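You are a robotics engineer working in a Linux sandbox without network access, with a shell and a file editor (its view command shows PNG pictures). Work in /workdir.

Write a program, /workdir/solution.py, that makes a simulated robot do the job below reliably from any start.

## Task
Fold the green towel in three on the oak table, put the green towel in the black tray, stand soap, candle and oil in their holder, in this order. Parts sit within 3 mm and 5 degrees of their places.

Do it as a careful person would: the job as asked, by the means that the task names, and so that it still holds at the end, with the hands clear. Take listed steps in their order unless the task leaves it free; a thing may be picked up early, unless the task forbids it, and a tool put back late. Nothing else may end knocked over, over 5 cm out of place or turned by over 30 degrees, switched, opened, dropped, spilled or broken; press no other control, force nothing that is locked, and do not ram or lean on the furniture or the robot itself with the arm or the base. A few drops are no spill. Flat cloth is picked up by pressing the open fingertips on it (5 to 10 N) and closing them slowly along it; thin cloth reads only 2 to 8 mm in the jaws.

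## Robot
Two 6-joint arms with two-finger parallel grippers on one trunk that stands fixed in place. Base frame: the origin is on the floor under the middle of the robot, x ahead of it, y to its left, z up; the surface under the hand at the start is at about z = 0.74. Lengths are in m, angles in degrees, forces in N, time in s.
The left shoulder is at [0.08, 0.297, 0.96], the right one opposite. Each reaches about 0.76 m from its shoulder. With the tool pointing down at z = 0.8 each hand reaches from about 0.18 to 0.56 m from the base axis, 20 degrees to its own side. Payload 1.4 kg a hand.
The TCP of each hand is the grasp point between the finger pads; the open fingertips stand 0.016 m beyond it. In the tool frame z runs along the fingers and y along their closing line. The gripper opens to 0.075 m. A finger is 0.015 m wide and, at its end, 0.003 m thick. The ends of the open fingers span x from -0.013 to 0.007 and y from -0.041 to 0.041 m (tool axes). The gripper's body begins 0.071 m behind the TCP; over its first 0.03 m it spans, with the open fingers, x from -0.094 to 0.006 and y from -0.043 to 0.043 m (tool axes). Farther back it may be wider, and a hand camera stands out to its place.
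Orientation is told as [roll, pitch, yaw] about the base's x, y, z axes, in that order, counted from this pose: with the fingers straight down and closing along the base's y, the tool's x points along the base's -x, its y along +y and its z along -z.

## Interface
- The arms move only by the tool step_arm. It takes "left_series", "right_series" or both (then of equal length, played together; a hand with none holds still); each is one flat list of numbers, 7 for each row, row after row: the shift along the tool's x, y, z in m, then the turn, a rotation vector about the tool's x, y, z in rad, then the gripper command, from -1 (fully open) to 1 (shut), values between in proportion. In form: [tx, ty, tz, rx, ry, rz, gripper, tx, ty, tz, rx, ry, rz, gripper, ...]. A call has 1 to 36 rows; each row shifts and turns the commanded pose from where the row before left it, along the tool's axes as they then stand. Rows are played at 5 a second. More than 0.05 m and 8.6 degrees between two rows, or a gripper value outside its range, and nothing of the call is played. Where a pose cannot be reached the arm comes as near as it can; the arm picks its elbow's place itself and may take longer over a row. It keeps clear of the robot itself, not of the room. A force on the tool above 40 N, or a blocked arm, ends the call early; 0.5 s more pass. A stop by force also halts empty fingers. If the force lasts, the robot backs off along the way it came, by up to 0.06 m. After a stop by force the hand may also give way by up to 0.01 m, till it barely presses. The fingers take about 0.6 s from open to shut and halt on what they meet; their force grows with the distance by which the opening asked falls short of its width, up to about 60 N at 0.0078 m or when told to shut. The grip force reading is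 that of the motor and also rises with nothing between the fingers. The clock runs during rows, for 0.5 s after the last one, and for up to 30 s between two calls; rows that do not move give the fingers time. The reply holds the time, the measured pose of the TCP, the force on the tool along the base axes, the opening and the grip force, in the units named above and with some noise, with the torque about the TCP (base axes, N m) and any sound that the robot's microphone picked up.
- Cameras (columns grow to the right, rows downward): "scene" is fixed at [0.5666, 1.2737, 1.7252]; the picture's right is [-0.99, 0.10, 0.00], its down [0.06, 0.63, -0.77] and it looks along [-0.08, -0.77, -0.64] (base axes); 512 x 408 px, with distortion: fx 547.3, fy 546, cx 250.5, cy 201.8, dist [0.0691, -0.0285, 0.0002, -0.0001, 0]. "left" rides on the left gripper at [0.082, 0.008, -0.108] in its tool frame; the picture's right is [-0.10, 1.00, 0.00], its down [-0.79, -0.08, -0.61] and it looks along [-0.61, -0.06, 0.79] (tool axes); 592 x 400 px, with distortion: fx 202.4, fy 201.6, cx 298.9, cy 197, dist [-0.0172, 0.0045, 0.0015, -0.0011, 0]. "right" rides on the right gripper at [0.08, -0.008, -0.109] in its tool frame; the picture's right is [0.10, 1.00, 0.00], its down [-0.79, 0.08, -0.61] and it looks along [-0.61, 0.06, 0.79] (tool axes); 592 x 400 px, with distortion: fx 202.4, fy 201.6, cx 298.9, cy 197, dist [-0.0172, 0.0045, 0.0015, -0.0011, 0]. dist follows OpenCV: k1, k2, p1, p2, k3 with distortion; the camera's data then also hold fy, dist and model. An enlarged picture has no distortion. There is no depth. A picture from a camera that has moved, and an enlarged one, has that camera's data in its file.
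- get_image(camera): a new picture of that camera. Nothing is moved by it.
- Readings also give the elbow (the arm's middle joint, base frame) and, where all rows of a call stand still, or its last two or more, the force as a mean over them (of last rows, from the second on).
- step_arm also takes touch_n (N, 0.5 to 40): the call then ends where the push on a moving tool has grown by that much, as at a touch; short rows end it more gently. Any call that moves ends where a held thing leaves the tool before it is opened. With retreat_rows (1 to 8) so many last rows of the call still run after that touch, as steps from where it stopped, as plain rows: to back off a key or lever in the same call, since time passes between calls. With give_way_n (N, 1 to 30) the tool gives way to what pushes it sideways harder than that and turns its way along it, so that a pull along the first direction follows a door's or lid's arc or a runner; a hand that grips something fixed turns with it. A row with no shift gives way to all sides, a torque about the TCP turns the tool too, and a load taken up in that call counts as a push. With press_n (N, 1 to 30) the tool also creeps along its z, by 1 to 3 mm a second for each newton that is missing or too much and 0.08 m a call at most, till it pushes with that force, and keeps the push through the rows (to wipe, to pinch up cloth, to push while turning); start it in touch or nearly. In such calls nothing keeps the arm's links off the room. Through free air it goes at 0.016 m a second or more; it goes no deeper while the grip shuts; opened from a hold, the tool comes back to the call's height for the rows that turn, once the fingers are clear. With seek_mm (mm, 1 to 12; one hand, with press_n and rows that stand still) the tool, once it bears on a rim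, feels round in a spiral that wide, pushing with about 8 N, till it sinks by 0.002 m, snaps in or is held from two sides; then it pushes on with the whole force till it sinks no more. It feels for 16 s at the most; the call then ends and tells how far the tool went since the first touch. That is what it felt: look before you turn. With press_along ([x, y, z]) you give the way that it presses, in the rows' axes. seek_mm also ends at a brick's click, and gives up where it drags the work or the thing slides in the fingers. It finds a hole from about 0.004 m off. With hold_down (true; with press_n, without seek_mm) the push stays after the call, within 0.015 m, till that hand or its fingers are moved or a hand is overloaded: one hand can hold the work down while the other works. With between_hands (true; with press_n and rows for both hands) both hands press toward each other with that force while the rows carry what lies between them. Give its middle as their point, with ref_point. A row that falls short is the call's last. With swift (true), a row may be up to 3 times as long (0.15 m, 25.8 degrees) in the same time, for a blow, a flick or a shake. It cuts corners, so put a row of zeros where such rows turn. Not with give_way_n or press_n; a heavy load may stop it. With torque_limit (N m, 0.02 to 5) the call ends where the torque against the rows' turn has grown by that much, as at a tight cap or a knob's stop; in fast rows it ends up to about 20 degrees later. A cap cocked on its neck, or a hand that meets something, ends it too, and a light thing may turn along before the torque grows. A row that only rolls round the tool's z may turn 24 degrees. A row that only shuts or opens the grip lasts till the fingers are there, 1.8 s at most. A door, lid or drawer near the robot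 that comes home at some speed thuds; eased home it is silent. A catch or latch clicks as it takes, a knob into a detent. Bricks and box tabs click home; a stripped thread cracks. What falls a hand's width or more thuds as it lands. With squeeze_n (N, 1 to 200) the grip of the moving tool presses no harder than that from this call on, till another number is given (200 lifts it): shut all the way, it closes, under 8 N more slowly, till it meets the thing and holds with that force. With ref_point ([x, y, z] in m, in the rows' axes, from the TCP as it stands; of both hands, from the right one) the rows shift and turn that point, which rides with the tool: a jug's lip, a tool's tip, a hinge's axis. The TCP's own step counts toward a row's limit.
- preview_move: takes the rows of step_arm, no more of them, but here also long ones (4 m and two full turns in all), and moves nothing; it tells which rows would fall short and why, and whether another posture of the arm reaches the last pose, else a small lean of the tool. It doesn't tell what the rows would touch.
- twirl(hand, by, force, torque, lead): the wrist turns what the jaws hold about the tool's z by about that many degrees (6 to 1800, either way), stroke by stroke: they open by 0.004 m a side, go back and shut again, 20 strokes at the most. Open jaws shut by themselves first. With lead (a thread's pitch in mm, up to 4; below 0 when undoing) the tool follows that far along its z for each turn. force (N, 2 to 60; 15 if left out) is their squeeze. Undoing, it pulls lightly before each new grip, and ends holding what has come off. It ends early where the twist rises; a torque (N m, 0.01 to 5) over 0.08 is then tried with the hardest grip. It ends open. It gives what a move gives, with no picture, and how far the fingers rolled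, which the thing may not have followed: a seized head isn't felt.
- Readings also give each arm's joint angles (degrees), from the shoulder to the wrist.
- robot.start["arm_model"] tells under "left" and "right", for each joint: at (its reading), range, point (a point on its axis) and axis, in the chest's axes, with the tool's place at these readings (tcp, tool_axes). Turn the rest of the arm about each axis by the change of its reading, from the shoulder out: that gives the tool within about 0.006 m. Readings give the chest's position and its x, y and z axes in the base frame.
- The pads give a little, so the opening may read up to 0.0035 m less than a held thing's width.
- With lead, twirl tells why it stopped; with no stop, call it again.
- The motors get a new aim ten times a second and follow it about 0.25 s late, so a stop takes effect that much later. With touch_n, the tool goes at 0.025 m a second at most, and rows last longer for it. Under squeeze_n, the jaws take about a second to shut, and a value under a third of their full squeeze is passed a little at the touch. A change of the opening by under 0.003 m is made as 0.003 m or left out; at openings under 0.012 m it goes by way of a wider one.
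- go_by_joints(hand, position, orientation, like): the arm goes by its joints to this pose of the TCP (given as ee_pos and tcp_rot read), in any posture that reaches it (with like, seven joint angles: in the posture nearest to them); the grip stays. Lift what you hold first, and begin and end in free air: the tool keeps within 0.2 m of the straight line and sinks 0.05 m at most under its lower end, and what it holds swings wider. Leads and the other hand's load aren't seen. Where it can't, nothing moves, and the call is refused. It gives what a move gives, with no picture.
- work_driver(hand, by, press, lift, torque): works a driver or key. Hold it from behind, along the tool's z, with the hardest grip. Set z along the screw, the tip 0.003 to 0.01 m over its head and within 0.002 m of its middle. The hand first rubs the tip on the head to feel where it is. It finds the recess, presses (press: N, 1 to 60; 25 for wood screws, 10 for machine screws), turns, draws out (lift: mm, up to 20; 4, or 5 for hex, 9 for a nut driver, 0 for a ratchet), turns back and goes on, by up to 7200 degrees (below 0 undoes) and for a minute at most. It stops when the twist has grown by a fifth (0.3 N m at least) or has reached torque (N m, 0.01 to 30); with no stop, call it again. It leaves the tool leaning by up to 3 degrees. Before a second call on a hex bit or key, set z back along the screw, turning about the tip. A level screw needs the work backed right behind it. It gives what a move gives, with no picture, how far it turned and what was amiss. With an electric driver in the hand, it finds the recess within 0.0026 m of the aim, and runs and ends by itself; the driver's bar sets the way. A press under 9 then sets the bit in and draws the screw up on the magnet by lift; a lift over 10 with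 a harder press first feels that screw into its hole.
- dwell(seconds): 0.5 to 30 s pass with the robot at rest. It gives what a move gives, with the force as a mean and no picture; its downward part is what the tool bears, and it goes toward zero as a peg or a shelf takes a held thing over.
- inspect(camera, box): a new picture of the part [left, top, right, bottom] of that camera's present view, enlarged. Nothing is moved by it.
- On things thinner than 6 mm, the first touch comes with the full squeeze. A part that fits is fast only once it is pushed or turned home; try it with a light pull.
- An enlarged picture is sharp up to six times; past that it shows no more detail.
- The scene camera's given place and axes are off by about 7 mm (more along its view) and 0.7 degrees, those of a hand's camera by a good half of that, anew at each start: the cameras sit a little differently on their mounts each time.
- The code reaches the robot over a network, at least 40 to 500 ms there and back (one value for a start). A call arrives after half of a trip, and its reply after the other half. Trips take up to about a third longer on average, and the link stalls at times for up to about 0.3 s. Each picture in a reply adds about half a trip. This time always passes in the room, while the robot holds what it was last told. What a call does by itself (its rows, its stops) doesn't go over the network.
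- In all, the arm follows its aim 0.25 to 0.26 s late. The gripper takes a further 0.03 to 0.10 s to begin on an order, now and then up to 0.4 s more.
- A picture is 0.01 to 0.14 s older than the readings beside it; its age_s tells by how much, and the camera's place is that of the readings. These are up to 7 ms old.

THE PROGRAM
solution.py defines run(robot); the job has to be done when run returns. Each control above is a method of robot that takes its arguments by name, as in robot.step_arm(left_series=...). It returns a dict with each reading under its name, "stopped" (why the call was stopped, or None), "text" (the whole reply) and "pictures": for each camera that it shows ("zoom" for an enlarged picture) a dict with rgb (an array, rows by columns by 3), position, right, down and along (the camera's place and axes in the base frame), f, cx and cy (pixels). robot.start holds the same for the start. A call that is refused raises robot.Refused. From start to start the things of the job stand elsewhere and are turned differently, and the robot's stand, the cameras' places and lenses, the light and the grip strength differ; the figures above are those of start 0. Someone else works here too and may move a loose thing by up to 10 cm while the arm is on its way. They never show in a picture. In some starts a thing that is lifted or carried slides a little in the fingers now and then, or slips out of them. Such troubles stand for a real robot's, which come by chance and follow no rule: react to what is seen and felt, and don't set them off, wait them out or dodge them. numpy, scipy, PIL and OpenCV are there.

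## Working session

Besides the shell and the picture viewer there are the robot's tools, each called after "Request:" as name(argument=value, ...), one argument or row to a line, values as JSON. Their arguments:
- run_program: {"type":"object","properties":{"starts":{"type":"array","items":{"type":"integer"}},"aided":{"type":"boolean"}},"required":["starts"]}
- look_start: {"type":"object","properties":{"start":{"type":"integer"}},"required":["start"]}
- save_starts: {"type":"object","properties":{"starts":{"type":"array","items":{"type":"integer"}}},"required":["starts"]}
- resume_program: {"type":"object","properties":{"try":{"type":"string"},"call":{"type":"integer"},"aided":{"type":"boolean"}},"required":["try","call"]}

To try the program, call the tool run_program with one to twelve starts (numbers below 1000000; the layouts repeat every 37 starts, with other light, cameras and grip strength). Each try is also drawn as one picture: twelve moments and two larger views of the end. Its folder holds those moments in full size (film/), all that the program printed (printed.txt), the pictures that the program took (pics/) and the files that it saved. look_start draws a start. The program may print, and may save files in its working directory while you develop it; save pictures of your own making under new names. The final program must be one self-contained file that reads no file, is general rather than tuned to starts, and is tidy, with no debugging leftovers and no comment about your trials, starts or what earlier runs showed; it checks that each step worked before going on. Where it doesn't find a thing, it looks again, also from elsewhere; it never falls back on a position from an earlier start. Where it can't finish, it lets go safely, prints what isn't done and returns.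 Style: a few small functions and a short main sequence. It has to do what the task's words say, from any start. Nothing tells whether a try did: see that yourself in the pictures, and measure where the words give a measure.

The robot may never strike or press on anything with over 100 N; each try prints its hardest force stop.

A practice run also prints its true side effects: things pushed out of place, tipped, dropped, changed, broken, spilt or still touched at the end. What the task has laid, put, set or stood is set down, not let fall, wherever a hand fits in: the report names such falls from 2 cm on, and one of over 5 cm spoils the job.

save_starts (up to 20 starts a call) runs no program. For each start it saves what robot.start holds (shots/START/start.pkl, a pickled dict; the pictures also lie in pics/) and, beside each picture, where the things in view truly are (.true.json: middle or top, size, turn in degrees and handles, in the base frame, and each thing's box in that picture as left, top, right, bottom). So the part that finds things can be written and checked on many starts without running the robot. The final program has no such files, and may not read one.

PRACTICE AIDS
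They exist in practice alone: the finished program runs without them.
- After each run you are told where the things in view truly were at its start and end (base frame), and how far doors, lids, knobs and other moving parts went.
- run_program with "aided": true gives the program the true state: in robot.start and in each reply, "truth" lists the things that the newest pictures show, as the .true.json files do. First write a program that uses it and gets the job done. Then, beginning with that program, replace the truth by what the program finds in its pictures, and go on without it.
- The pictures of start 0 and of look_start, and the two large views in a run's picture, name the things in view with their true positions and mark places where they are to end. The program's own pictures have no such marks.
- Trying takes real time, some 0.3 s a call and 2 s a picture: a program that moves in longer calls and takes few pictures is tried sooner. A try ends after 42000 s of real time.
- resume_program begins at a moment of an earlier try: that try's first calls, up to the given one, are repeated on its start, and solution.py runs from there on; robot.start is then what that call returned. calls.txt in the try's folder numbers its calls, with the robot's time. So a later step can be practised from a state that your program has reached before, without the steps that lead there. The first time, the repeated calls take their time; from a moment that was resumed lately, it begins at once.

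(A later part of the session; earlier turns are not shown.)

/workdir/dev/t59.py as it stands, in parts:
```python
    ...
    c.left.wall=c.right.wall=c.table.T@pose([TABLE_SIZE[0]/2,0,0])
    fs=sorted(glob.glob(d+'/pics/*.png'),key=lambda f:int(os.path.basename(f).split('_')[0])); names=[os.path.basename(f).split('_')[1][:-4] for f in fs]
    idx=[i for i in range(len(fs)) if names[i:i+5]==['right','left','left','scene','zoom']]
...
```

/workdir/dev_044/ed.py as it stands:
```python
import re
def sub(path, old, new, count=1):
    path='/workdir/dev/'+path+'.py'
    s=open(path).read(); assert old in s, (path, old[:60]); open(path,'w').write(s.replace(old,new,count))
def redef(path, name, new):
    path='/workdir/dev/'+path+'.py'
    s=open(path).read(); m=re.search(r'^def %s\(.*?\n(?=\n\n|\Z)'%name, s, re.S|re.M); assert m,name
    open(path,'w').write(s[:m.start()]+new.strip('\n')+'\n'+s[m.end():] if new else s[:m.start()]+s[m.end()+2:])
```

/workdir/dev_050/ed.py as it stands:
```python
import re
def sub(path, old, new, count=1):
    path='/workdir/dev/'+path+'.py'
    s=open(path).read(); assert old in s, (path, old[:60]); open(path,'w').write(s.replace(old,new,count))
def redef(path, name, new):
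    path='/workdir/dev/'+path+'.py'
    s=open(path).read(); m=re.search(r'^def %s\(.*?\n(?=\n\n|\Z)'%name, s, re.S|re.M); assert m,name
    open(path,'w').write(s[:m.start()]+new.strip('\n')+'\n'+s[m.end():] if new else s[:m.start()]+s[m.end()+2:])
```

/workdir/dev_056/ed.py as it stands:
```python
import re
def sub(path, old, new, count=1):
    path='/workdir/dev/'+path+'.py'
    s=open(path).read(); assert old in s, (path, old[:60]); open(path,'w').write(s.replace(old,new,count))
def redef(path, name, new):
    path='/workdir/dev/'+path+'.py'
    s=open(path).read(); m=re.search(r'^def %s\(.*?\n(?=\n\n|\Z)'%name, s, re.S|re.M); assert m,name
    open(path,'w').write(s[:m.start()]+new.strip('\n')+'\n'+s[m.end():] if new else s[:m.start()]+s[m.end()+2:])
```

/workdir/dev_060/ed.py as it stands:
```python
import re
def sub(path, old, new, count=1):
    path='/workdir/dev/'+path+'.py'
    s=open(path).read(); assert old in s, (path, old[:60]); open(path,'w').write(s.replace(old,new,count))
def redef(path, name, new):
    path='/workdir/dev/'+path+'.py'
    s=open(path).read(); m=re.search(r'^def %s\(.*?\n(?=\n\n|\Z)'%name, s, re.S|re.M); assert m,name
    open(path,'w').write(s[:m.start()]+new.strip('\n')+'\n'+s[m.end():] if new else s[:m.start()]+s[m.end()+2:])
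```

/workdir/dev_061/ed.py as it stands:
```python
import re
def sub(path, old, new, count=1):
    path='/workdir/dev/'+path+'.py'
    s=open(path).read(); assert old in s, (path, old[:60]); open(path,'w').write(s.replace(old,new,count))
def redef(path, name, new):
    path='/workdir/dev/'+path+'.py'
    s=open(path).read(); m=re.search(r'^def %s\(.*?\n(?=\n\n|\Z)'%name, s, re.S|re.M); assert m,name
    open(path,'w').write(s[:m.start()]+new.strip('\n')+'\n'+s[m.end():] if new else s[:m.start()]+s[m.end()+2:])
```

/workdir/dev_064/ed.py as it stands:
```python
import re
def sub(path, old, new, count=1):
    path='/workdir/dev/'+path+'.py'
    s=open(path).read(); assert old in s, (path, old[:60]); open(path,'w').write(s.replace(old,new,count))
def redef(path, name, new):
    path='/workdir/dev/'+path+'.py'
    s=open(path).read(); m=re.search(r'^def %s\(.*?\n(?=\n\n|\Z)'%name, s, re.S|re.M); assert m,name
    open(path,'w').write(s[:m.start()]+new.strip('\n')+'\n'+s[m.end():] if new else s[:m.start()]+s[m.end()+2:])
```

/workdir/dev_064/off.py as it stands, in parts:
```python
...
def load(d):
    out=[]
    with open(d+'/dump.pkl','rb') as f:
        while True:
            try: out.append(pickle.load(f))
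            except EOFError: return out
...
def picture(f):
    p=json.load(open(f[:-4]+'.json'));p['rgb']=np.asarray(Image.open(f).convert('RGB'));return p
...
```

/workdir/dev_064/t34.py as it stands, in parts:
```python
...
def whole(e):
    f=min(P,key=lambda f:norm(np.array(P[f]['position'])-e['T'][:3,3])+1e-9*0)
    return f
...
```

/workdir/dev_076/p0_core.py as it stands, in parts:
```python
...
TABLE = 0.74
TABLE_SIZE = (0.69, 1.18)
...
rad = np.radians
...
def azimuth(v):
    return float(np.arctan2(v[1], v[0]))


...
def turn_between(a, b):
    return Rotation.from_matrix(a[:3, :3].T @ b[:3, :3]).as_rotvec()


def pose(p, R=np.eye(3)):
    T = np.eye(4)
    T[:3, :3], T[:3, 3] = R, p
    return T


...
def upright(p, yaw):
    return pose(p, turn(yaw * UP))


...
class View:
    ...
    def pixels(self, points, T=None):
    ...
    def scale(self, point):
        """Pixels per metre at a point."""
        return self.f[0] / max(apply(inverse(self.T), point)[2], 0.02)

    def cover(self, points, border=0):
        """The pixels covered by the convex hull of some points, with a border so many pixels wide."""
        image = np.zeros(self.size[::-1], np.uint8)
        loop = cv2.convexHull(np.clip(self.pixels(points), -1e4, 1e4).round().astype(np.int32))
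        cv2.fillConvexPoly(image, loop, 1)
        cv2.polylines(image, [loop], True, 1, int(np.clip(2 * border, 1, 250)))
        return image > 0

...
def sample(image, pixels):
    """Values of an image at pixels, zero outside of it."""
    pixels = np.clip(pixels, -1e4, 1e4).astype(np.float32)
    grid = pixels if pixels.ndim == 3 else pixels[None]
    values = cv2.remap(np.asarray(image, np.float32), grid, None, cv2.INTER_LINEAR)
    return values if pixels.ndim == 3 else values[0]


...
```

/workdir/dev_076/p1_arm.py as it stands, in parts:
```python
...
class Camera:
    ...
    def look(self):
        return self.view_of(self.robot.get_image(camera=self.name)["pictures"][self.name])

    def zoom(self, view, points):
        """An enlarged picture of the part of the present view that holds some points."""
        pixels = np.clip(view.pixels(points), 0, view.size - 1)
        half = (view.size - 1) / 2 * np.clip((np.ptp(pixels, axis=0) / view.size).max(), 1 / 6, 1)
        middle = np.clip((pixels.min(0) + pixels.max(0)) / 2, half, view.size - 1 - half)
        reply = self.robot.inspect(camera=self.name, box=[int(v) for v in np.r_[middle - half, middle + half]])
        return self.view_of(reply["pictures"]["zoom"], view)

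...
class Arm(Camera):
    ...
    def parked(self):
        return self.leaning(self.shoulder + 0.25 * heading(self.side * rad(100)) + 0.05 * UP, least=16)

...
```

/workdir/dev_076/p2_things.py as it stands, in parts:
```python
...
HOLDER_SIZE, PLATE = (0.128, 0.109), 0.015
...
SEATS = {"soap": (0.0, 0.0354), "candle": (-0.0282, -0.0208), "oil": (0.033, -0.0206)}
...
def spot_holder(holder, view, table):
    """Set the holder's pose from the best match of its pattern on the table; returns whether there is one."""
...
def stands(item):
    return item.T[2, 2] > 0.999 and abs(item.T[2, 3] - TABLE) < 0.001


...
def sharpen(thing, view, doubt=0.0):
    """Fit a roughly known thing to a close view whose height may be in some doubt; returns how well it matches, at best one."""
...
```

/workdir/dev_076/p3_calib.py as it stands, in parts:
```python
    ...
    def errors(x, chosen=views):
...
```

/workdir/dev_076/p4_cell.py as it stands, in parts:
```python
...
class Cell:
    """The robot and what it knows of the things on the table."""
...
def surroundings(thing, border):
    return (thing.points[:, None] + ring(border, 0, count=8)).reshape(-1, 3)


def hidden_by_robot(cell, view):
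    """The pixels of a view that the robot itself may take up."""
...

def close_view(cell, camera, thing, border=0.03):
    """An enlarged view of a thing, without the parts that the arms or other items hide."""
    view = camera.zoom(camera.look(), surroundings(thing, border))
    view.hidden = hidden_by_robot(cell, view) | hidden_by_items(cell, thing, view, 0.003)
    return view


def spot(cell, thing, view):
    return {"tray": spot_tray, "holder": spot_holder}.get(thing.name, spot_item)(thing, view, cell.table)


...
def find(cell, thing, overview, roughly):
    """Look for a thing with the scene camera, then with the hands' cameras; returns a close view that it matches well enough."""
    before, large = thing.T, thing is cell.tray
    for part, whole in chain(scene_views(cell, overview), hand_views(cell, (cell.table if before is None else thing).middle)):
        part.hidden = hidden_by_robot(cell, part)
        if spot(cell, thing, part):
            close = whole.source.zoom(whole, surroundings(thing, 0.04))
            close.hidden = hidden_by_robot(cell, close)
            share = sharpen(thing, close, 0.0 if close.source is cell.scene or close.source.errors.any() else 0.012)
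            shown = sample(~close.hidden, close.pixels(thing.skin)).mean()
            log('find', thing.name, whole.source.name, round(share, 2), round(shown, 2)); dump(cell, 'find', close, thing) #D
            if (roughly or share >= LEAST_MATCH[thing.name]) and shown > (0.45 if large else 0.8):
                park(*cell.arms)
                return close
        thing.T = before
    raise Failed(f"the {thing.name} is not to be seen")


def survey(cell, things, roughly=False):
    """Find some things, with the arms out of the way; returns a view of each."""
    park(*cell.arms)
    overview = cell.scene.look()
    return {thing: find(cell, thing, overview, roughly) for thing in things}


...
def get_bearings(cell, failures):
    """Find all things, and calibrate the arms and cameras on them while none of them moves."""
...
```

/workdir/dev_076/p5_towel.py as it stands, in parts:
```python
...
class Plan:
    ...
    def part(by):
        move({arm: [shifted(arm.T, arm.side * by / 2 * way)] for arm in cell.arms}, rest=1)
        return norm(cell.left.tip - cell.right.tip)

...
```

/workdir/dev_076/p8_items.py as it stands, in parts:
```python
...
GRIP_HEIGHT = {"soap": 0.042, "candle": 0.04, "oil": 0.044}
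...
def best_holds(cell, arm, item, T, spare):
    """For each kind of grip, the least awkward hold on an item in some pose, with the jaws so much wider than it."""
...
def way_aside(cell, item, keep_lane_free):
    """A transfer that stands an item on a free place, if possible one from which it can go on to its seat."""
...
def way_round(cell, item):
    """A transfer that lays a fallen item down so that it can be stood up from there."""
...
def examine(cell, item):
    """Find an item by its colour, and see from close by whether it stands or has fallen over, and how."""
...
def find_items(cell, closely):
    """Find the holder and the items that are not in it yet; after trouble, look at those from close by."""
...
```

```bash
cd /workdir && cat dev/p3_calib.py; cat runs/076_start2052/pics/439_zoom.json; cat runs/076_start2052/pics/438_left.json; sed -n '360,384p' runs/076_start2052/calls.txt
```

```text
# ---------------------------------------------------------------- calibration

FINGERTIPS = np.array([[0.004, -0.0397, TIP], [0.004, 0.0397, TIP]])


def colour_blot(thing, view):
    """Middle of the patch of a thing's colour near where it is expected, if that shows whole; else None."""
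    expected, area = thing.blot(view)
    spoilt = ndimage.binary_dilation(view.hidden, border_value=1)
    for pixels in blobs(view.mask(thing.name), max(0.5 * area, 25)):
        middle, size = hull_middle(pixels)
        if norm(middle - expected) < 0.05 * view.scale(thing.middle) + 0.12 * view.f[0] and 0.6 < size / area < 1.4:
            return None if spoilt[tuple(pixels.astype(int).T[::-1])].any() else middle
    return None


def adjust(views, things, errors_in, trust=1.0):
    """Fit the calibration of the views' cameras and the things' places so that errors_in(view) gets small."""
    sources = list(dict.fromkeys(view.source for view in views))
    places = [thing.T for thing in things]
    leeway = np.concatenate([source.leeway for source in sources] + [[0.03, 0.03, 0.2]] * len(things))

    def errors(x, chosen=views):
        values = x * leeway
        for source in sources:
            source.errors, values = np.split(values, [len(source.leeway)])
        for thing, T, (dx, dy, yaw) in zip(things, places, values.reshape(-1, 3)):
            thing.T = T @ upright([dx, dy, 0], yaw)
        for view in chosen:
            view.T = view.source.camera_pose(view)
        return np.concatenate([errors_in(view) for view in chosen])

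    x = np.concatenate([source.errors / source.leeway for source in sources] + [np.zeros(3 * len(things))])
    for softness in (8, 3, 1, 1):
        now = errors(x)
        slopes = np.column_stack([(errors(x + 0.01 * step) - now) / 0.01 for step in np.eye(len(x))])
        change = np.zeros(len(x))
        for _ in range(6):
            weighed = trust * slopes.T / (1 + ((now + slopes @ change) / softness) ** 2)
            change = np.linalg.solve(weighed @ slopes + np.eye(len(x)), -weighed @ now - x)
        x += change
    return errors(x)


def fingertip_pixels(views):
    """Where the two open fingertips show in a hand's camera: the ends of what stays dark in all its views."""
    found = []
    for expected in views[0].pixels(apply(views[0].hand, FINGERTIPS)):
        window = expected + np.stack(np.meshgrid(*[np.arange(-16, 16.1, 0.25)] * 2), -1)
        light = np.percentile([sample(view.rgb[..., 0], window) for view in views], 80, axis=0)
        finger = blobs(light <= np.percentile(light, [5, 70]).mean(), 1)[0]
        found.append(expected - 16 + finger[finger[:, 1] < finger[:, 1].min() + 6].mean(0) / 4)
    return np.array(found)


def calibrate(sightings, tours, things):
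    """Calibrate arms and cameras from views of resting things: by patches of colour first, then by edges."""
    marks, views = [things["soap"], things["candle"]], list(chain(sightings.values(), *tours))
    blots = {view: [(thing, colour_blot(thing, view)) for thing in marks] for view in views}
    tips = {tour[0]: fingertip_pixels(tour) for tour in tours}

    def tip_errors(view):
        return (view.pixels(apply(view.source.hand_pose(view), FINGERTIPS)) - tips[view]).ravel() if view in tips else []

    def blot_errors(view):
        return np.r_[tip_errors(view), np.ravel([(thing.blot(view)[0] - middle) / (0.003 * view.f[0])
                                                 for thing, middle in blots[view] if middle is not None])]

    def edge_errors(view):
        return np.concatenate([np.tile(tip_errors(view), 10)] + [
            ((view.pixels(apply(thing.T, points)) - found) * normals).sum(1)[strength > 0.9]
            / (0.002 * view.f[0] + 0.1 * reach * view.scale(thing.middle))
            for thing, points, found, normals, strength in matches[view]])

    flat = {thing: view.pixels(thing.T[:3, 3]) for thing, view in sightings.items()}
    adjust(views, marks, blot_errors)
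    for reach, newcomer in ((0.03, things["tray"]), (0.012, None), (0.009, things["holder"]), (0.005, None)):
        if newcomer:
            newcomer.T = pose(sightings[newcomer].on_plane(flat[newcomer]), newcomer.T[:3, :3])
            marks.append(newcomer)
        matches = {view: [(thing, *edge_matches(thing, view, reach)) for thing in marks] for view in views}
        errors = adjust(views, marks, edge_errors, trust=0.1)
    return float(np.median(np.abs(errors)))


def in_clear_view(arm, T, points):
    """Which points the hand's camera would see beyond the fingers in a tool pose."""
    local = apply(inverse(T @ arm.mount), points)
    x, y = (local[:, :2] / np.maximum(local[:, 2:], 1e-3)).T
    return (np.abs(x) < 1.25) & (y > -0.85) & (y < -0.2 + 0.45 * np.maximum(np.abs(x) - 0.3, 0))


def looking_at(point, place, yaw):
    """The tool pose at a place from which the hand's camera has a point in its clear view."""
    axes = tool(yaw)
    for _ in range(3):
        now, wanted = axes @ unit([-0.2, 0, 1]), unit(point - place - axes @ CAMERA_PLACE)
        axes = turn(np.cross(now, wanted)) @ axes
    return pose(place, axes)


def roomy(arm, T, table):
    """Whether a hand that looks about in this pose keeps well away from all things, the robot and the wall."""
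    hand = arm.balls(T)[10:]
    return (arm.reaches(T) and (hand[:, 2] - hand[:, 3]).min() > 0.87 and arm.side * T[1, 3] > -0.15
            and apply(inverse(table.T), hand[:, :3])[:, 0].max() < 0.26)


def tour_poses(arm, things, count=10):
    """Widely differing poses over the table from which the hand's camera sees many of the marks."""
    random, choices = np.random.default_rng(0), []
    marks = np.array([things[name].middle for name in ("soap", "candle", "holder", "tray")])
    for _ in range(2500):
        place = random.uniform([0.22, -0.15, 0.91], [0.62, 0.5, 1.12]) * [1, arm.side, 1]
        T = looking_at(random.dirichlet([0.7] * 4) @ marks, place, arm.bearing(place) + random.uniform(-1.9, 1.9))
        seen = in_clear_view(arm, T, marks)
        if T[2, 2] < -0.4 and seen[:2].any() and roomy(arm, T, things["table"]):
            choices.append((min(seen.sum(), 3), joints_for(arm.shoulder, T)[0]))
    if len(choices) < count:
        raise Failed(f"the {arm.name} hand's camera cannot see enough of the things")
    choices = [q for _, q in sorted(choices, key=lambda entry: -entry[0])[:max(100, len(choices) // 2)]]
    scaled = np.array(choices) * [1.5, 1, 1, 1, 1.5, 0.7]
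    chosen, order = [0], [joints_for(arm.shoulder, arm.T)[0]]
    while len(chosen) < count:
        chosen.append(int(np.linalg.norm(scaled[:, None] - scaled[chosen], axis=-1).min(1).argmax()))
    while chosen:
        order.append(choices[chosen.pop(int(np.argmin([np.abs(choices[i] - order[-1]).max() for i in chosen])))])
    return [pose_for(arm.shoulder, q) for q in order[1:]]
{"position": [0.3091, 0.3478, 1.1071], "right": [0.0277, 0.9969, 0.0733], "down": [0.6541, -0.0736, 0.7529], "along": [0.7559, 0.027, -0.6541], "f": 902.6, "cx": 247.5, "cy": 497.6, "age_s": 0.09}{"position": [0.3091, 0.3478, 1.1071], "right": [0.0277, 0.9969, 0.0733], "down": [0.6541, -0.0736, 0.7529], "along": [0.7559, 0.027, -0.6541], "f": 202.4, "cx": 298.9, "cy": 197.0, "fy": 201.6, "dist": [-0.0172, 0.0045, 0.0015, -0.0011, 0], "model": "radial", "age_s": 0.085}360 686.5 s step_arm
361 688.1 s step_arm
362 688.3 s get_image
363 688.6 s inspect
364 692.3 s step_arm
365 692.5 s get_image
366 692.8 s inspect
367 693.2 s inspect
368 694.2 s inspect
369 699.3 s step_arm
370 699.5 s get_image
371 699.9 s inspect
372 701.6 s step_arm
373 702.7 s step_arm
374 705.2 s step_arm
375 705.5 s get_image
376 706.7 s step_arm
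377 709.3 s step_arm
378 711.0 s step_arm
379 716.2 s step_arm
380 716.4 s get_image
381 716.7 s inspect
382 717.0 s inspect
383 717.4 s get_image
384 717.8 s inspect
```

```bash
cd /workdir && cat dev/dbg.py; cat dev/x20.py dev/x22.py dev/x23.py; grep -l "calibrate(" dev/t*.py; cat dev/t64.py | head -60
```

```text
# ---- development harness (not part of the final program)
import sys, time, pickle, traceback, os
np.set_printoptions(precision=3, suppress=True, linewidth=220)
NAMES={'table':'oak table','tray':'black tray','holder':'stone holder','soap':'guest soap','candle':'votive candle','oil':'bath oil','towel':'green towel'}
class Spy:
    def __init__(s, robot):
        s.r, s.start, s.Refused, s.n, s.truth, s.t0 = robot, robot.start, robot.Refused, 0, {}, time.time()
        s.note(robot.start)
    def note(s, r):
        for t in r.get('truth', []) or []: s.truth[t['name']] = t
    def __getattr__(s, name):
        def call(**kw):
            t = time.time(); r = getattr(s.r, name)(**kw); s.n += 1; s.note(r)
            if 'time' in r and 'left_ee_pos' in r:
                arms = [a for a in ('left', 'right') if a + '_series' in kw]
                extra = [l for l in r['text'].split('\n') if 'short' in l or not l.startswith(('left', 'right', 'chest', 'time', 'stopped'))]
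                print('  #%d t=%.0f/%.0f' % (s.n, r['time'], time.time() - s.t0), *['%s%d %s w%.1f F%s' % (a[0].upper(), len(kw[a + '_series']) // 7, np.array(r[a + '_ee_pos']), 1000 * r[a + '_grip_width'], np.round(r[a + '_ft_force']).astype(int)) for a in arms],
                      {k: v for k, v in kw.items() if 'series' not in k} or '', (r['stopped'] or '')[:110], extra or '', [r[a + '_joint angles'] for a in arms] if 'force on' in (r['stopped'] or '') or 'blocked' in (r['stopped'] or '') or 'short by' in r['text'] else '')
            return r
        return call
def log(*a): print(' '.join(map(str, a)).replace('np.float64', '').replace('array', ''))
def save_state(cell, tag):
    d = dict(n=cell.robot.n, read=[a.read[:3, 3] for a in cell.arms], first=cell.scene.first, errors=[c.errors for c in (cell.left, cell.right, cell.scene)], things={k: t.T for k, t in cell.things.items()},
             opening=[a.opening for a in cell.arms], start=cell.robot.start, extra=getattr(cell, 'extra', {}), lane=cell.lane, homes={t.name: T for t, T in cell.homes.items()}, seated={i.name: T for i, T in cell.seated.items()})
    pickle.dump(d, open('state_%s.pkl' % tag, 'wb')); pickle.dump(d, open('state_%s.%d.pkl' % (tag, cell.robot.n), 'wb')); print('STATE', tag, 'call', cell.robot.n)
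def load_state(robot, tag):
    """Find the saved state that belongs to this resumed moment."""
    import glob
    now = robot.start
    for f in sorted(glob.glob('/workdir/runs/*/state_%s.*pkl' % tag), reverse=True):
        d = pickle.load(open(f, 'rb'))
        if 'read' not in d or max(norm(p - now[a + '_ee_pos']) for p, a in zip(d['read'], ('left', 'right'))) > 0.004: continue
        print('loaded', f)
        robot.start = d['start']; cell = Cell(robot); robot.n = d['n']
        for c, e in zip((cell.left, cell.right, cell.scene), d['errors']): c.errors = e
        for k, T in d['things'].items(): cell.things[k].T = T
        cell.homes = {cell.things[n]: T for n, T in d.get('homes', {}).items()}
        for a, o in zip(cell.arms, d['opening']): a.take(now); a.opening = o
        cell.extra, cell.lane = d['extra'], d.get('lane'); cell.seated.update({cell.things[n]: T for n, T in d.get('seated', {}).items()})
        cell.left.wall = cell.right.wall = cell.table.T @ pose([TABLE_SIZE[0] / 2, 0, 0])
        return cell
def truth(cell, name):
    return cell.robot.truth.get(NAMES[name])
def mine(cell, p):
    """True points in the calibrated frame."""
    return apply(upright(0, cell.scene.errors[6]), p) + getattr(cell, 'extra', {}).get('gauge', 0)
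def report_things(cell):
    cell.extra['gauge'] = 0
    cell.extra['gauge'] = at(np.mean([cell.things[n].T[:3, 3] - mine(cell, truth(cell, n)['centre']) for n in ('soap', 'candle')], 0), 0)
    for n, t in cell.things.items():
        k = truth(cell, n) or (cell.robot.truth.get('guest tray') if n == 'tray' else None)
        if k and t.T is not None:
            print('   ', n, ((t.T[:2, 3] - mine(cell, k.get('centre', k.get('top')))[:2]) * 1000).round(1),
                  round(wrap(np.degrees(azimuth(t.T[:3, 0]) - cell.scene.errors[6]) - k['yaw'] - (90 if n in ('table', 'tray') else 0), 360 if n == 'holder' else 180), 1))
def img8(v): return np.ascontiguousarray((np.clip(v.rgb if hasattr(v, 'rgb') else v, 0, 1) * 255).astype(np.uint8))
SHOT = [0]
def shot(im, tag):
    SHOT[0] += 1; cv2.imwrite('dbg_%02d_%s.png' % (SHOT[0], tag), (im if getattr(im, 'dtype', 0) == np.uint8 else img8(im))[..., ::-1])
def run(robot):
    sys.stdout = open('log.txt', 'w', buffering=1)
    try: experiment(Spy(robot))
    except Exception: traceback.print_exc(file=sys.stdout); print('EXC', file=sys.stderr)
def corners(cell, tag=None, c=None, size=0.36):
    v = cell.scene.look()
    t = truth(cell, 'towel')
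    k = mine(cell, np.array(t['own_corners'])) if t else np.zeros((0, 3))
    if tag:
        m = np.array(c)
        z = cell.scene.zoom(v, [m + d for d in ring(size, 0, count=8) * 0.8] + [m + [0, 0, 0.1]]); im = img8(z)
        for i, p in enumerate(z.pixels(k)): cv2.putText(im, str(i), tuple(np.clip(p, -999, 999).astype(int)), 0, 0.5, (255, 0, 0), 1)
        shot(im, tag)
    return k
def handshot(arm, tag):
    shot(img8(arm.look())[:300, 100:490].copy(), tag)
def show_plan(cell, plan, tag, marks=()):
    """Top view: robot at the bottom, its left on the left."""
    im = np.zeros((*plan.grid.shape[:2], 3), np.uint8)
    for v in plan.views:
        px = v.pixels(plan.grid); ok = v.shows(px, 1) & (sample(hidden_by_robot(cell, v), px) < 0.5); im[ok] = img8(sample(v.rgb, px))[ok]
    cv2.drawContours(im, cv2.findContours(plan.mask.astype(np.uint8), cv2.RETR_LIST, cv2.CHAIN_APPROX_NONE)[0], -1, (0, 0, 255), 1)
    px = lambda p: tuple(int(round(a)) for a in plan.cell_of(p))
    for tip in plan.tips: cv2.line(im, px(tip.point), px(tip.point + 0.03 * tip.inward), (0, 255, 255), 1)
    for p in marks: cv2.circle(im, px(p), 7, (255, 255, 255), 1)
    t = truth(cell, 'towel')
    if t:
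        for i, p in enumerate(mine(cell, np.array(t['own_corners']))): cv2.circle(im, px(p), 2, (255, 0, 0) if p[2] < 0.76 else (255, 0, 255), -1)
    im = np.ascontiguousarray(im.transpose(1, 0, 2)[::-1, ::-1])
    shot(im, tag)
    if tag in ('heap', 'trail', 'flaps', 'close'):
        with open('plans.pkl', 'ab') as f: pickle.dump(dict(tag=tag, n=SHOT[0], mid=plan.grid.mean((0, 1)), masks=np.packbits([plan.mask, plan.cream, plan.unseen, plan.wood], axis=-1), loop=plan.loop, marks=marks, hands=[a.tip for a in cell.arms], k=mine(cell, np.array(t['own_corners'])) if t else None), f)
def true_pose(cell, thing):
    k = truth(cell, thing.name)
    if k and 'gauge' in cell.extra: return upright(mine(cell, k.get('centre', k.get('top'))), rad(k.get('yaw', 0)) + cell.scene.errors[6])
def true_error(cell, thing):
    T = true_pose(cell, thing)
    if T is not None: return np.r_[1000 * (thing.middle - T[:3, 3]), wrap(np.degrees(azimuth(thing.T[:3, 0]) - azimuth(T[:3, 0])), 180) * (thing.name in ('soap', 'holder'))].round(1)
def true_in_holder(cell, item):
    H, T = true_pose(cell, cell.holder), true_pose(cell, item)
    if T is not None:
        R = inverse(H) @ T; return item.name, (1000 * (R[:2, 3] - SEATS[item.name])).round(1), round(T[2, 3] - item.size[2] / 2 - TABLE, 4), round(wrap(np.degrees(azimuth(R[:3, 0])), 180), 1)
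def show_fit(view, things, tag):
    im = img8(view); im[view.hidden] //= 2
    for t in things:
        loops = [t.outline(view)] + ([rectangle(s, PLATE + h, SEATS[n]) if not r else ring(r, PLATE + h, SEATS[n]) for n, (s, r, h) in RIMS.items()] if t.name == 'holder' else [])
        for l in loops: cv2.polylines(im, [(np.clip(view.pixels(apply(t.T, l)), -1e4, 1e4) * 16).round().astype(np.int32)], True, (0, 255, 255), 1, cv2.LINE_AA, 4)
    shot(im, tag)
def in_tray(cell):
    t = truth(cell, 'towel')
    if not t: return ''
    F = true_pose(cell, cell.tray); F = F if F is not None else cell.tray.T @ upright(0, np.pi / 2)
    return (1000 * apply(inverse(F), mine(cell, t['centre']))[:2]).round()
def attempt(f, *a):
    try: return f(*a) or True
    except Failed as e: print('FAILED', f.__name__, e, [x.name for x in traceback.extract_tb(e.__traceback__)][1:])
def grips(cell):
    if 'truth' not in cell.robot.start: return ''
    k = corners(cell); out = []
    for a in filter(holds_cloth, cell.arms):
        d = np.linalg.norm(k - a.tip, axis=1); out.append('%s:c%d@%d' % (a.name[0], d.argmin(), 1000 * d.min()))
    return ' '.join(out)
def pack_truth(cell):
    t = truth(cell, 'towel')
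    if not t: return ''
    k = mine(cell, np.array(t['own_corners'])); lo = k[np.argsort(k[:, 2])[:2]]; e = lo[0] - lo[1]; F = upright(at(lo.mean(0), TABLE), azimuth(e))
    k = apply(inverse(F), k[np.argsort(k[:, 2])]); k[:, 1] = abs(k[:, 1])
    return (1000 * k).round().astype(int).tolist(), t['lies_open'], t['top_z']
def dump(cell, tag, view, thing):
    with open('views.pkl', 'ab') as f:
        pickle.dump(dict(tag=tag, name=thing.name, jpg=cv2.imencode('.jpg', img8(view), [1, 97, cv2.IMWRITE_JPEG_SAMPLING_FACTOR, cv2.IMWRITE_JPEG_SAMPLING_FACTOR_444])[1], T=view.T, f=view.f, c=view.c, hidden=np.packbits(view.hidden), hand=getattr(view, 'hand', None), things={k: t.T for k, t in cell.things.items()}, true=true_pose(cell, thing), raw=truth(cell, thing.name)), f)
def in_lane(cell):
    if 'truth' not in cell.robot.start: return ''
    k = apply(inverse(cell.lane), corners(cell)); k = k[np.argsort(k[:, 2])]
    k = np.vstack([p[np.argsort(-p[:, 1])] for p in (k[:2], k[2:])])
    return (1000 * k).round().astype(int).tolist()
def start_number(robot):
    p = np.array(robot.start['pictures']['scene']['position'])
    return min(map(int, os.listdir('/workdir/shots')), key=lambda n: norm(p - pickle.load(open('/workdir/shots/%d/start.pkl' % n, 'rb'))['pictures']['scene']['position']))
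def quick_cell(robot):
    """A cell with the calibration of an earlier run of the same start."""
    import glob
    cell = Cell(robot); cell.extra = {}; print('START', start_number(robot))
    for f in sorted(glob.glob('/workdir/runs/*/state_cal.pkl'), reverse=True):
        try: d = pickle.load(open(f, 'rb'))
        except Exception: continue
        if 'first' in d and np.allclose(d['first'], cell.scene.first) and len(d['errors'][0]) == len(cell.left.errors):
            for c, e in zip((cell.left, cell.right, cell.scene), d['errors']): c.errors = e
            for k, T in d['things'].items(): cell.things[k].T = T
            cell.extra = d['extra']; break
    else:
        persist(cell, get_bearings, 3)
        if 'truth' in robot.start: report_things(cell)
    cell.left.wall = cell.right.wall = cell.table.T @ pose([TABLE_SIZE[0] / 2, 0, 0]); log('TABLE', cell.table.T[:2, 3], round(np.degrees(azimuth(cell.table.T[:3, 0])), 1))
    save_state(cell, 'cal')
    return cell
def hang_shot(cell, holder, tag):
    arm = holder.other; ims = []
    for place in ([0.3, 0.28 * arm.side, holder.tip[2] - 0.17], [0.58, 0.25 * arm.side, holder.tip[2] - 0.17]):
        place = np.array(place); toward = azimuth(holder.tip - place)
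        T = max((pose(place, tool(toward + rad(d), rad(t))) for d in (0, 10, -10, 20, -20) for t in (105, 95)), key=lambda T: min(arm.slack(T), 3))
        try: move({arm: arm.arc(T)}, rest=1)
        except Failed: pass
        ims.append(img8(arm.look())[:290, 170:430][::-1, ::-1])
    shot(np.ascontiguousarray(np.hstack(ims)), tag)
    log('CORNERS', tag, (1000 * (corners(cell) - holder.tip)).round().astype(int).tolist())
def tauten(cell, n=10):
    L, R = cell.arms; pulls = []; d = unit(at(L.tip - R.tip, 0)); out = []
    for i in range(n):
        r = cell.robot.step_arm(left_series=[*(L.read[:3, :3].T @ d * 0.004), 0, 0, 0, 1] + [0, 0, 0, 0, 0, 0, 1], right_series=[*(R.read[:3, :3].T @ d * -0.004), 0, 0, 0, 1] + [0, 0, 0, 0, 0, 0, 1])
        L.take(r); R.take(r); pulls.append((np.array(r['right_ft_force']) - r['left_ft_force']) @ d / 2)
        out.append('%.3f:%.1f' % (norm(L.tip - R.tip), pulls[-1]))
        if pulls[-1] > min(pulls) + 3.5: break
    print('tauten', *out)
    return norm(L.tip - R.tip)
def corner_error(cell, p):
    t = truth(cell, 'towel')
    if not t: return ''
    k = mine(cell, np.array(t['own_corners'])); return (1000 * (p - k[np.linalg.norm(k - p, axis=1).argmin()])).round().astype(int)
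def experiment(robot):
    cell = quick_cell(robot)
    if persist(cell, clear_lane, 4) and persist(cell, do_towel, 10):
        save_state(cell, 'towel')
        while len(cell.seated) < 3 and persist(cell, do_item, 5): pass
    save_state(cell, 'filled'); persist(cell, put_back, 3)
    park(*cell.arms); cell.scene.look()
    log('RESULT', [true_in_holder(cell, cell.things[n]) for n in ITEMS], pack_truth(cell), in_tray(cell))
def lay_down(cell, item, n):
    for place in free_places(cell, item, False):
        for k in range(4):
            goal = lying(item, place, rad(20 + 90 * (k + n // 3)))
            transfer = best_transfer(cell, item, item.T, goal)
            if transfer:
                goal = transfer.place.T @ inverse(transfer.pick.T) @ item.T
                log('LAY', item.name, place[:2], goal[:3, 2].round(2)); return set_on_table(cell, transfer.arm, item, pick(cell, item, transfer), goal)
    log('NOLAY', item.name)
def experiment(robot):
    cell = quick_cell(robot); n = start_number(robot)
    plan = find_towel(cell)
    cell.lane, cell.heap = choose_lane(cell), plan.grid[::6, ::6][plan.mask[::6, ::6]] + 0.04 * UP
    attempt(lay_down, cell, cell.items[n % 3], n); set_jaws(cell.arms, WIDEST, squeeze_n=200); park(*cell.arms); save_state(cell, 'laid')
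    while len(cell.seated) < 3 and persist(cell, do_item, 5): pass
    park(*cell.arms); cell.scene.look()
    log('RESULT', [true_in_holder(cell, cell.things[n]) for n in ITEMS])
def crumple(cell, rng):
    plan = find_towel(cell); pts = plan.grid[ndimage.binary_erosion(plan.mask, iterations=12)]
    for _ in range(50):
        p = pts[rng.integers(len(pts))]; arm = nearest_arm(cell, p); park(arm.other)
        T = pinch_pose(cell, arm, p + 0.01 * UP, rng.uniform(0, 3.14), 30)
        if T is not None: break
    travel({arm: arm.raised(T, CLEAR)}); pinch({arm: T}, 0.05)
    place = heap_place(cell); d = rng.uniform(-0.06, 0.06, 2)
    carry({arm: [at(arm.tip, TABLE + 0.25), *(place + [[*(-d), 0.35], [*d, 0.05]])]}, {arm: arm.bearing(place) + rng.uniform(-1.5, 1.5)})
    let_go(arm); log('CRUMPLE')
def experiment(robot):
    cell = quick_cell(robot); rng = np.random.default_rng(int(1e6 * cell.scene.first[0, 3]) + SEED)
    persist(cell, clear_lane, 4)
    def step(cell, again):
        try: fold_towel(cell)
        except Failed:
            log('TROUBLE', sys.exc_info()[1]); corners(cell, 'fail', [0.45, 0, 0.8], 0.5); put_down(cell); raise
    for i in range(7):
        log('TRY', i)
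        if persist(cell, step, 1):
            log('GOOD')
            if i < 6: persist(cell, lambda cell, again: crumple(cell, rng), 2)
    park(*cell.arms)
SEED = 0
dev/t4.py
dev/t5.py
exec(open('/workdir/dev/off.py').read())
for f in sorted(glob.glob('/workdir/runs/*_start204/state_cal.pkl')):
    s=pickle.load(open(f,'rb')); print(f); print(' ',{k:T[:2,3].round(3).tolist() for k,T in s['things'].items()})
    print('  L',np.degrees(s['errors'][0][:6]).round(1),(1000*s['errors'][0][16:19]).round(1),'R',np.degrees(s['errors'][1][:6]).round(1),'S',(1000*s['errors'][2][:3]).round(1),np.degrees(s['errors'][2][3:]).round(2))
```

```bash
cd /workdir && cat > dev/replay.py <<'EOF'
exec(open('/workdir/dev/off.py').read())
import os
def log(*a): print(*a)
def dump(*a): pass
def show_fit(*a): pass
def true_error(*a): pass
def park(*a): pass
def travel(*a,**k): pass
class Replay:
    def __init__(s,d):
        s.fs=sorted(glob.glob(d+'/pics/*.png'),key=lambda f:int(os.path.basename(f).split('_')[0]))
        n=d.split('start')[1]
        s.start=pickle.load(open(f'/workdir/shots/{n}/start.pkl','rb')); s.i=3
    def seek(s,n): s.i=[int(os.path.basename(f).split('_')[0]) for f in s.fs].index(n)
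    def nxt(s,key):
        f=s.fs[s.i]; s.i+=1; assert key in os.path.basename(f),(key,f); return {'pictures':{key:picture(f)}}
    def get_image(s,camera): return s.nxt(camera)
    def inspect(s,camera,box): return s.nxt('zoom')
def replay_cell(d):
    cell=Cell(Replay(d)); p=d+'/replay_cal.pkl'
    if not os.path.exists(p):
        get_bearings(cell,0)
        pickle.dump(([c.errors for c in (cell.left,cell.right,cell.scene)],{k:t.T for k,t in cell.things.items()}),open(p,'wb'))
    e,th=pickle.load(open(p,'rb'))
    for c,x in zip((cell.left,cell.right,cell.scene),e): c.errors=x
    for k,T in th.items(): cell.things[k].T=T
    cell.left.wall = cell.right.wall = cell.table.T @ pose([TABLE_SIZE[0] / 2, 0, 0])
    for a in cell.arms: a.read=a.parked()
    return cell
EOF
cat > dev/t65.py <<'EOF'
exec(open('/workdir/dev/replay.py').read())
cell=replay_cell('/workdir/runs/076_start2052')
for k,t in cell.things.items(): print(k,t.T[:3,3],np.degrees(azimuth(t.T[:3,0])))
EOF
```

```text
(no output)
```

Request:
save_starts(
  starts=[2052],
)

```text
shots/2052: start.pkl, pics/000_scene.true.json, pics/000_right.true.json, pics/000_left.true.json
```

```bash
cd /workdir && cat >> dev/t65.py <<'EOF'
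r=cell.robot
H=upright([0.49,0.367,TABLE],rad(-29)); H=upright(0,cell.scene.errors[6])@H
soap,candle,oil=cell.items
cell.holder.T=H
for it in (soap,candle): cell.seated[it]=pose([*SEATS[it.name],PLATE]); it.T=H@cell.seated[it]
r.seek(399); find_items(cell,0)
for k,t in cell.things.items(): print(k,t.T[:3,3],np.degrees(azimuth(t.T[:3,0])))
r.seek(414); examine(cell,oil); print(oil.T, oil.middle)
pickle.dump({k:t.T for k,t in cell.things.items()},open('/workdir/tmp/s2052.pkl','wb'))
try: survey(cell,[cell.holder])
except Exception as e: print(e)
EOF
python dev/t65.py
```

```text
find tray scene 0.9 1.0
find holder scene 0.91 1.0
find soap scene 1.0 1.0
find candle scene 0.81 1.0
find oil scene 0.88 1.0
find tray scene 0.88 1.0
find holder scene 0.91 1.0
find soap scene 1.0 1.0
find candle scene 0.83 1.0
find oil scene 0.87 1.0
misfit 0.633263488150375 [1, 0, 2, 2]
table [ 0.605 -0.153  0.74 ] -0.8046711900484231
tray [ 0.578 -0.519  0.74 ] 10.507926206117618
holder [0.508 0.362 0.74 ] -29.33188148588975
soap [0.604 0.121 0.74 ] 125.98008959121078
candle [0.366 0.411 0.74 ] -4.010764215827824
oil [0.395 0.16  0.74 ] 67.58844073024287
find oil scene 0.88 1.0
find holder scene 0.91 1.0
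SURVEY None
table [ 0.605 -0.153  0.74 ] -0.8046711900484231
tray [ 0.578 -0.519  0.74 ] 10.507926206117618
holder [0.508 0.362 0.74 ] -29.202476893710354
soap [0.526 0.393 0.755] -29.202476893710354
candle [0.473 0.357 0.755] -29.202476893710354
oil [0.399 0.259 0.74 ] 5.678135142449324
find oil scene 0.28 1.0
examine oil [0.5  0.81 0.32] None
[[-0.691 -0.521  0.501  0.459]
 [ 0.592 -0.012  0.806  0.268]
 [-0.414  0.853  0.317  0.756]
 [ 0.     0.     0.     1.   ]] [0.48  0.302 0.769]
find holder scene 0.44 1.0
find holder scene 0.6 1.0
find holder scene 0.6 1.0
find holder scene 0.31 1.0
find holder scene 0.53 0.19
find holder scene 0.45 1.0
find holder left 0.5 1.0
find holder left 0.46 0.91
find holder left 0.42 1.0
find holder left 0.38 0.84
find holder right 0.22 1.0
find holder right 0.83 0.25
find holder right 0.6 0.82
find holder right 0.13 0.66
find holder right 0.42 0.97
find holder right 0.51 1.0
the holder is not to be seen
```

```bash
cd /workdir && cat > dev/t66.py <<'EOF'
exec(open('/workdir/dev/replay.py').read())
cell=replay_cell('/workdir/runs/076_start2052'); r=cell.robot
th=pickle.load(open('/workdir/tmp/s2052.pkl','rb'))
for k,T in th.items(): cell.things[k].T=T
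soap,candle,oil=cell.items; H=th['holder']
for it in (soap,candle): cell.seated[it]=pose([*SEATS[it.name],PLATE])
def get(n,cam,whole=None):
    r.seek(n); return cam.zoom(whole,[[0,0,0]]) if whole else cam.look()
s=get(424,cell.scene); l=get(421,cell.left); l2=get(438,cell.left)
views={'424':s,'426':get(426,cell.scene,s),'427':get(427,cell.scene,s),'421':l,'422':get(422,cell.left,l),'438':l2,'444':get(444,cell.left)}
for mode in ('none','colour','shape','both'):
    for n,v in views.items():
        if not hasattr(v,'h0'): v.h0=v.hidden
        R,G,B=v.smooth
        v.hidden=v.h0|((B>G)&(mode in('colour','both')))|(v.cover(oil.points,0.004*v.scale(oil.middle))&(mode in ('shape','both')))
        cell.holder.T=H; ok=spot_holder(cell.holder,v,cell.table); e1=(cell.holder.T-H)[:2,3]*1000
        sh=sharpen(cell.holder,v)
        print(mode,n,ok,e1.round(),round(sh,2),((cell.holder.T-H)[:2,3]*1000).round(1),np.degrees(turn_between(H,cell.holder.T))[2].round(1))
EOF
python dev/t66.py
```

```text
none 424 True [  154. -1047.] 0.49 [  152.6 -1051.5] 30.3
none 426 True [2. 1.] 0.6 [-0.4  0.5] -0.2
none 427 True [ 1. -1.] 0.6 [-0.1  0.5] -0.1
none 421 True [74. 33.] 0.43 [68.3 29.3] 11.2
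none 422 True [29. 33.] 0.3 [28.  38.9] 20.8
none 438 True [79. 15.] 0.51 [78.9 13.5] 29.6
none 444 True [74. 24.] 0.44 [81.5 22. ] 5.9
colour 424 True [-6.  5.] 0.71 [-4.   3.7] -1.8
colour 426 True [2. 1.] 0.78 [-0.1  0.3] 0.2
colour 427 True [ 1. -1.] 0.78 [0.4 0.6] 0.0
colour 421 True [-2.  1.] 0.74 [-1.5 -0. ] 0.3
colour 422 True [1. 1.] 0.72 [-0.6  0.9] 0.2
colour 438 True [ -69. -129.] 0.44 [ -71.6 -132.3] 28.5
colour 444 True [-2. -0.] 0.79 [-1.7 -0.6] -0.2
shape 424 True [-2.  5.] 0.75 [-4.3  2.5] 1.0
shape 426 True [2. 1.] 0.89 [-0.4  0.3] -0.1
shape 427 True [ 1. -1.] 0.9 [-0.   0.6] -0.1
shape 421 True [74. 33.] 0.43 [68.3 27.9] 9.2
shape 422 True [1. 1.] 0.87 [-0.6  1.2] -0.2
shape 438 True [75. 11.] 0.51 [76.3 11. ] 26.5
shape 444 True [74. 20.] 0.44 [80.  20.7] 5.7
both 424 True [-6.  5.] 0.75 [-4.7  2.3] 1.3
both 426 True [2. 1.] 0.89 [-0.4  0.5] -0.5
both 427 True [ 1. -1.] 0.9 [0.1 0.6] -0.3
both 421 True [-2.  1.] 0.87 [-1.3  0.7] -0.5
both 422 True [1. 1.] 0.87 [-0.6  1.2] -0.2
both 438 True [-5. -1.] 0.83 [-3.8  0.6] -0.6
both 444 True [-2. -0.] 0.9 [-1.8 -0.5] -0.1
```

```bash
cd /workdir/dev && python - <<'EOF'
from ed import *
sub('p4_cell','''def close_view(cell, camera, thing, border=0.03):''','''def hidden_by_load(cell, thing, view):
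    """For the holder, the pixels of a view in which items stand in it or may have fallen on it."""
    load = [item for item in cell.items if thing is cell.holder and item.T is not None and not stands(item)]
    return np.any([view.cover(item.points, 0.004 * view.scale(item.middle)) for item in load], 0)


def close_view(cell, camera, thing, border=0.03):''')
sub('p4_cell','''        part.hidden = hidden_by_robot(cell, part)
        if spot(cell, thing, part):
            close = whole.source.zoom(whole, surroundings(thing, 0.04))
            close.hidden = hidden_by_robot(cell, close)
''','''        part.hidden = hidden_by_robot(cell, part) | hidden_by_load(cell, thing, part)
        if spot(cell, thing, part):
            close = whole.source.zoom(whole, surroundings(thing, 0.04))
            behind_robot = hidden_by_robot(cell, close)
            close.hidden = behind_robot | hidden_by_load(cell, thing, close)
''')
sub('p4_cell','shown = sample(~close.hidden, close.pixels(thing.skin)).mean()','shown = sample(~behind_robot, close.pixels(thing.skin)).mean()')
EOF
cd /workdir; python dev/t65.py | tail -4
cat >> dev/t66.py <<'EOF'
print()
for n,v in views.items():
    cell.holder.T=H; v.hidden=v.h0|hidden_by_load(cell,cell.holder,v)
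    ok=spot_holder(cell.holder,v,cell.table); e1=(cell.holder.T-H)[:2,3]*1000
    sh=sharpen(cell.holder,v)
    print('load',n,ok,e1.round(),round(sh,2),((cell.holder.T-H)[:2,3]*1000).round(1),np.degrees(turn_between(H,cell.holder.T))[2].round(1))
cell.holder.T=H; cell.lane=pose([0.45,-0.2,TABLE])
t=time.time(); tr=way_aside(cell,oil,False); print('aside',tr and (tr.cost,tr.arm.name),time.time()-t)
t=time.time(); tr=way_round(cell,oil); print('round',tr and (tr.cost,tr.arm.name),time.time()-t)
EOF
python dev/t66.py | tail -10
```

```text
 [-0.414  0.853  0.317  0.756]
 [ 0.     0.     0.     1.   ]] [0.48  0.302 0.769]
find holder scene 0 0.0
find holder scene 0.91 1.0

load 424 True [-6.  5.] 0.77 [-4.6  3.2] 1.4
load 426 True [2. 1.] 0.9 [-0.6  0.4] -0.1
load 427 True [ 0. -1.] 0.91 [-0.1  0.5] 0.1
load 421 True [-2.  0.] 0.88 [-1.5  0.9] -0.4
load 422 True [1. 1.] 0.88 [-0.7  1.2] -0.1
load 438 True [-5. -1.] 0.84 [-4.   0.6] -0.3
load 444 True [-2. -1.] 0.91 [-1.6 -0.1] -0.1
aside None 8.992478847503662
round None 51.52425241470337
```

```bash
cd /workdir && cat > dev/t67.py <<'EOF'
exec(open('/workdir/dev/replay.py').read())
cell=replay_cell('/workdir/runs/076_start2052'); r=cell.robot
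th=pickle.load(open('/workdir/tmp/s2052.pkl','rb'))
for k,T in th.items(): cell.things[k].T=T
soap,candle,oil=cell.items; H=th['holder']; cell.lane=pose([0.45,-0.2,TABLE])
for it in (soap,candle): cell.seated[it]=pose([*SEATS[it.name],PLATE])
for h in (0.044,0.036,0.03,0.024,0.018):
    GRIP_HEIGHT['oil']=h
    for spare in (0.025,0.012):
        t=time.time(); hs=best_holds(cell,cell.left,oil,oil.T,spare); print(h,spare,{k[0]:round(v.cost,1) for k,v in hs.items()},round(time.time()-t,2))
    if best_holds(cell,cell.left,oil,oil.T,0.025):
        t=time.time(); tr=way_aside(cell,oil,False); print('aside',tr and (tr.cost,tr.arm.name),time.time()-t)
        t=time.time(); tr=way_round(cell,oil); print('round',tr and (tr.cost,tr.arm.name),time.time()-t)
EOF
python dev/t67.py | sed 's/np.float64//g'
```

```text
0.044 0.025 {} 0.06
0.044 0.012 {} 0.06
0.036 0.025 {-90: (5.2), -85: (5.0), -80: (4.8), -75: (4.7), 125: (2.2), 120: (2.9)} 0.06
0.036 0.012 {-90: (5.2), -85: (5.0), -80: (4.8), -75: (4.6), 120: (2.7), 85: (1.1), 90: (1.1), 95: (1.2), 110: (2.5), 115: (2.6)} 0.06
aside None 9.09110951423645
round ((9.13219159863232), 'left') 0.5703158378601074
0.03 0.025 {-90: (4.2), -85: (5.1), -80: (4.9), -75: (4.7), 75: (0.7), 80: (0.7), 85: (0.7), 90: (0.8), 95: (0.9), 100: (1.0), 105: (1.2), 110: (1.3), 115: (1.6), 120: (1.8), 125: (2.0), 70: (0.7)} 0.07
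0.03 0.012 {-90: (4.1), -85: (5.1), -80: (4.9), -75: (4.7), 75: (0.7), 80: (0.7), 85: (0.7), 90: (0.8), 95: (0.9), 100: (1.0), 105: (1.2), 110: (1.3), 115: (1.5), 120: (1.8), 125: (2.0), 70: (0.7)} 0.07
aside None 9.246947050094604
round ((1.2474497773843385), 'left') 0.5844461917877197
0.024 0.025 {-90: (4.2), -80: (5.0), -75: (4.8), 70: (0.4), 75: (0.3), 80: (0.3), 85: (0.4), 90: (0.5), 95: (0.6), 100: (0.7), 105: (0.9), 110: (1.0), 115: (1.2), 120: (1.4), 65: (0.7), 125: (2.1)} 0.07
0.024 0.012 {-90: (4.2), -80: (5.0), -75: (4.8), 70: (0.4), 75: (0.3), 80: (0.3), 85: (0.4), 90: (0.5), 95: (0.6), 100: (0.7), 105: (0.9), 110: (1.0), 115: (1.2), 120: (1.4), 65: (0.7), 125: (2.1)} 0.07
aside None 9.211407899856567
round ((0.9388439161898825), 'left') 0.562314510345459
0.018 0.025 {-90: (4.3), -85: (4.0), 65: (0.5), 70: (0.4), 75: (0.4), 80: (0.4), 85: (0.5), 90: (0.6), 95: (0.7), 100: (0.8), 105: (1.0), 110: (1.1), 115: (1.3), 120: (1.5), 60: (0.8)} 0.07
0.018 0.012 {-90: (4.3), -85: (4.0), 65: (0.5), 70: (0.4), 75: (0.4), 80: (0.4), 85: (0.5), 90: (0.6), 95: (0.7), 100: (0.8), 105: (1.0), 110: (1.1), 115: (1.3), 120: (1.5), 60: (0.8)} 0.07
aside None 9.175380229949951
round ((1.0654471185002814), 'left') 0.557013750076294
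```

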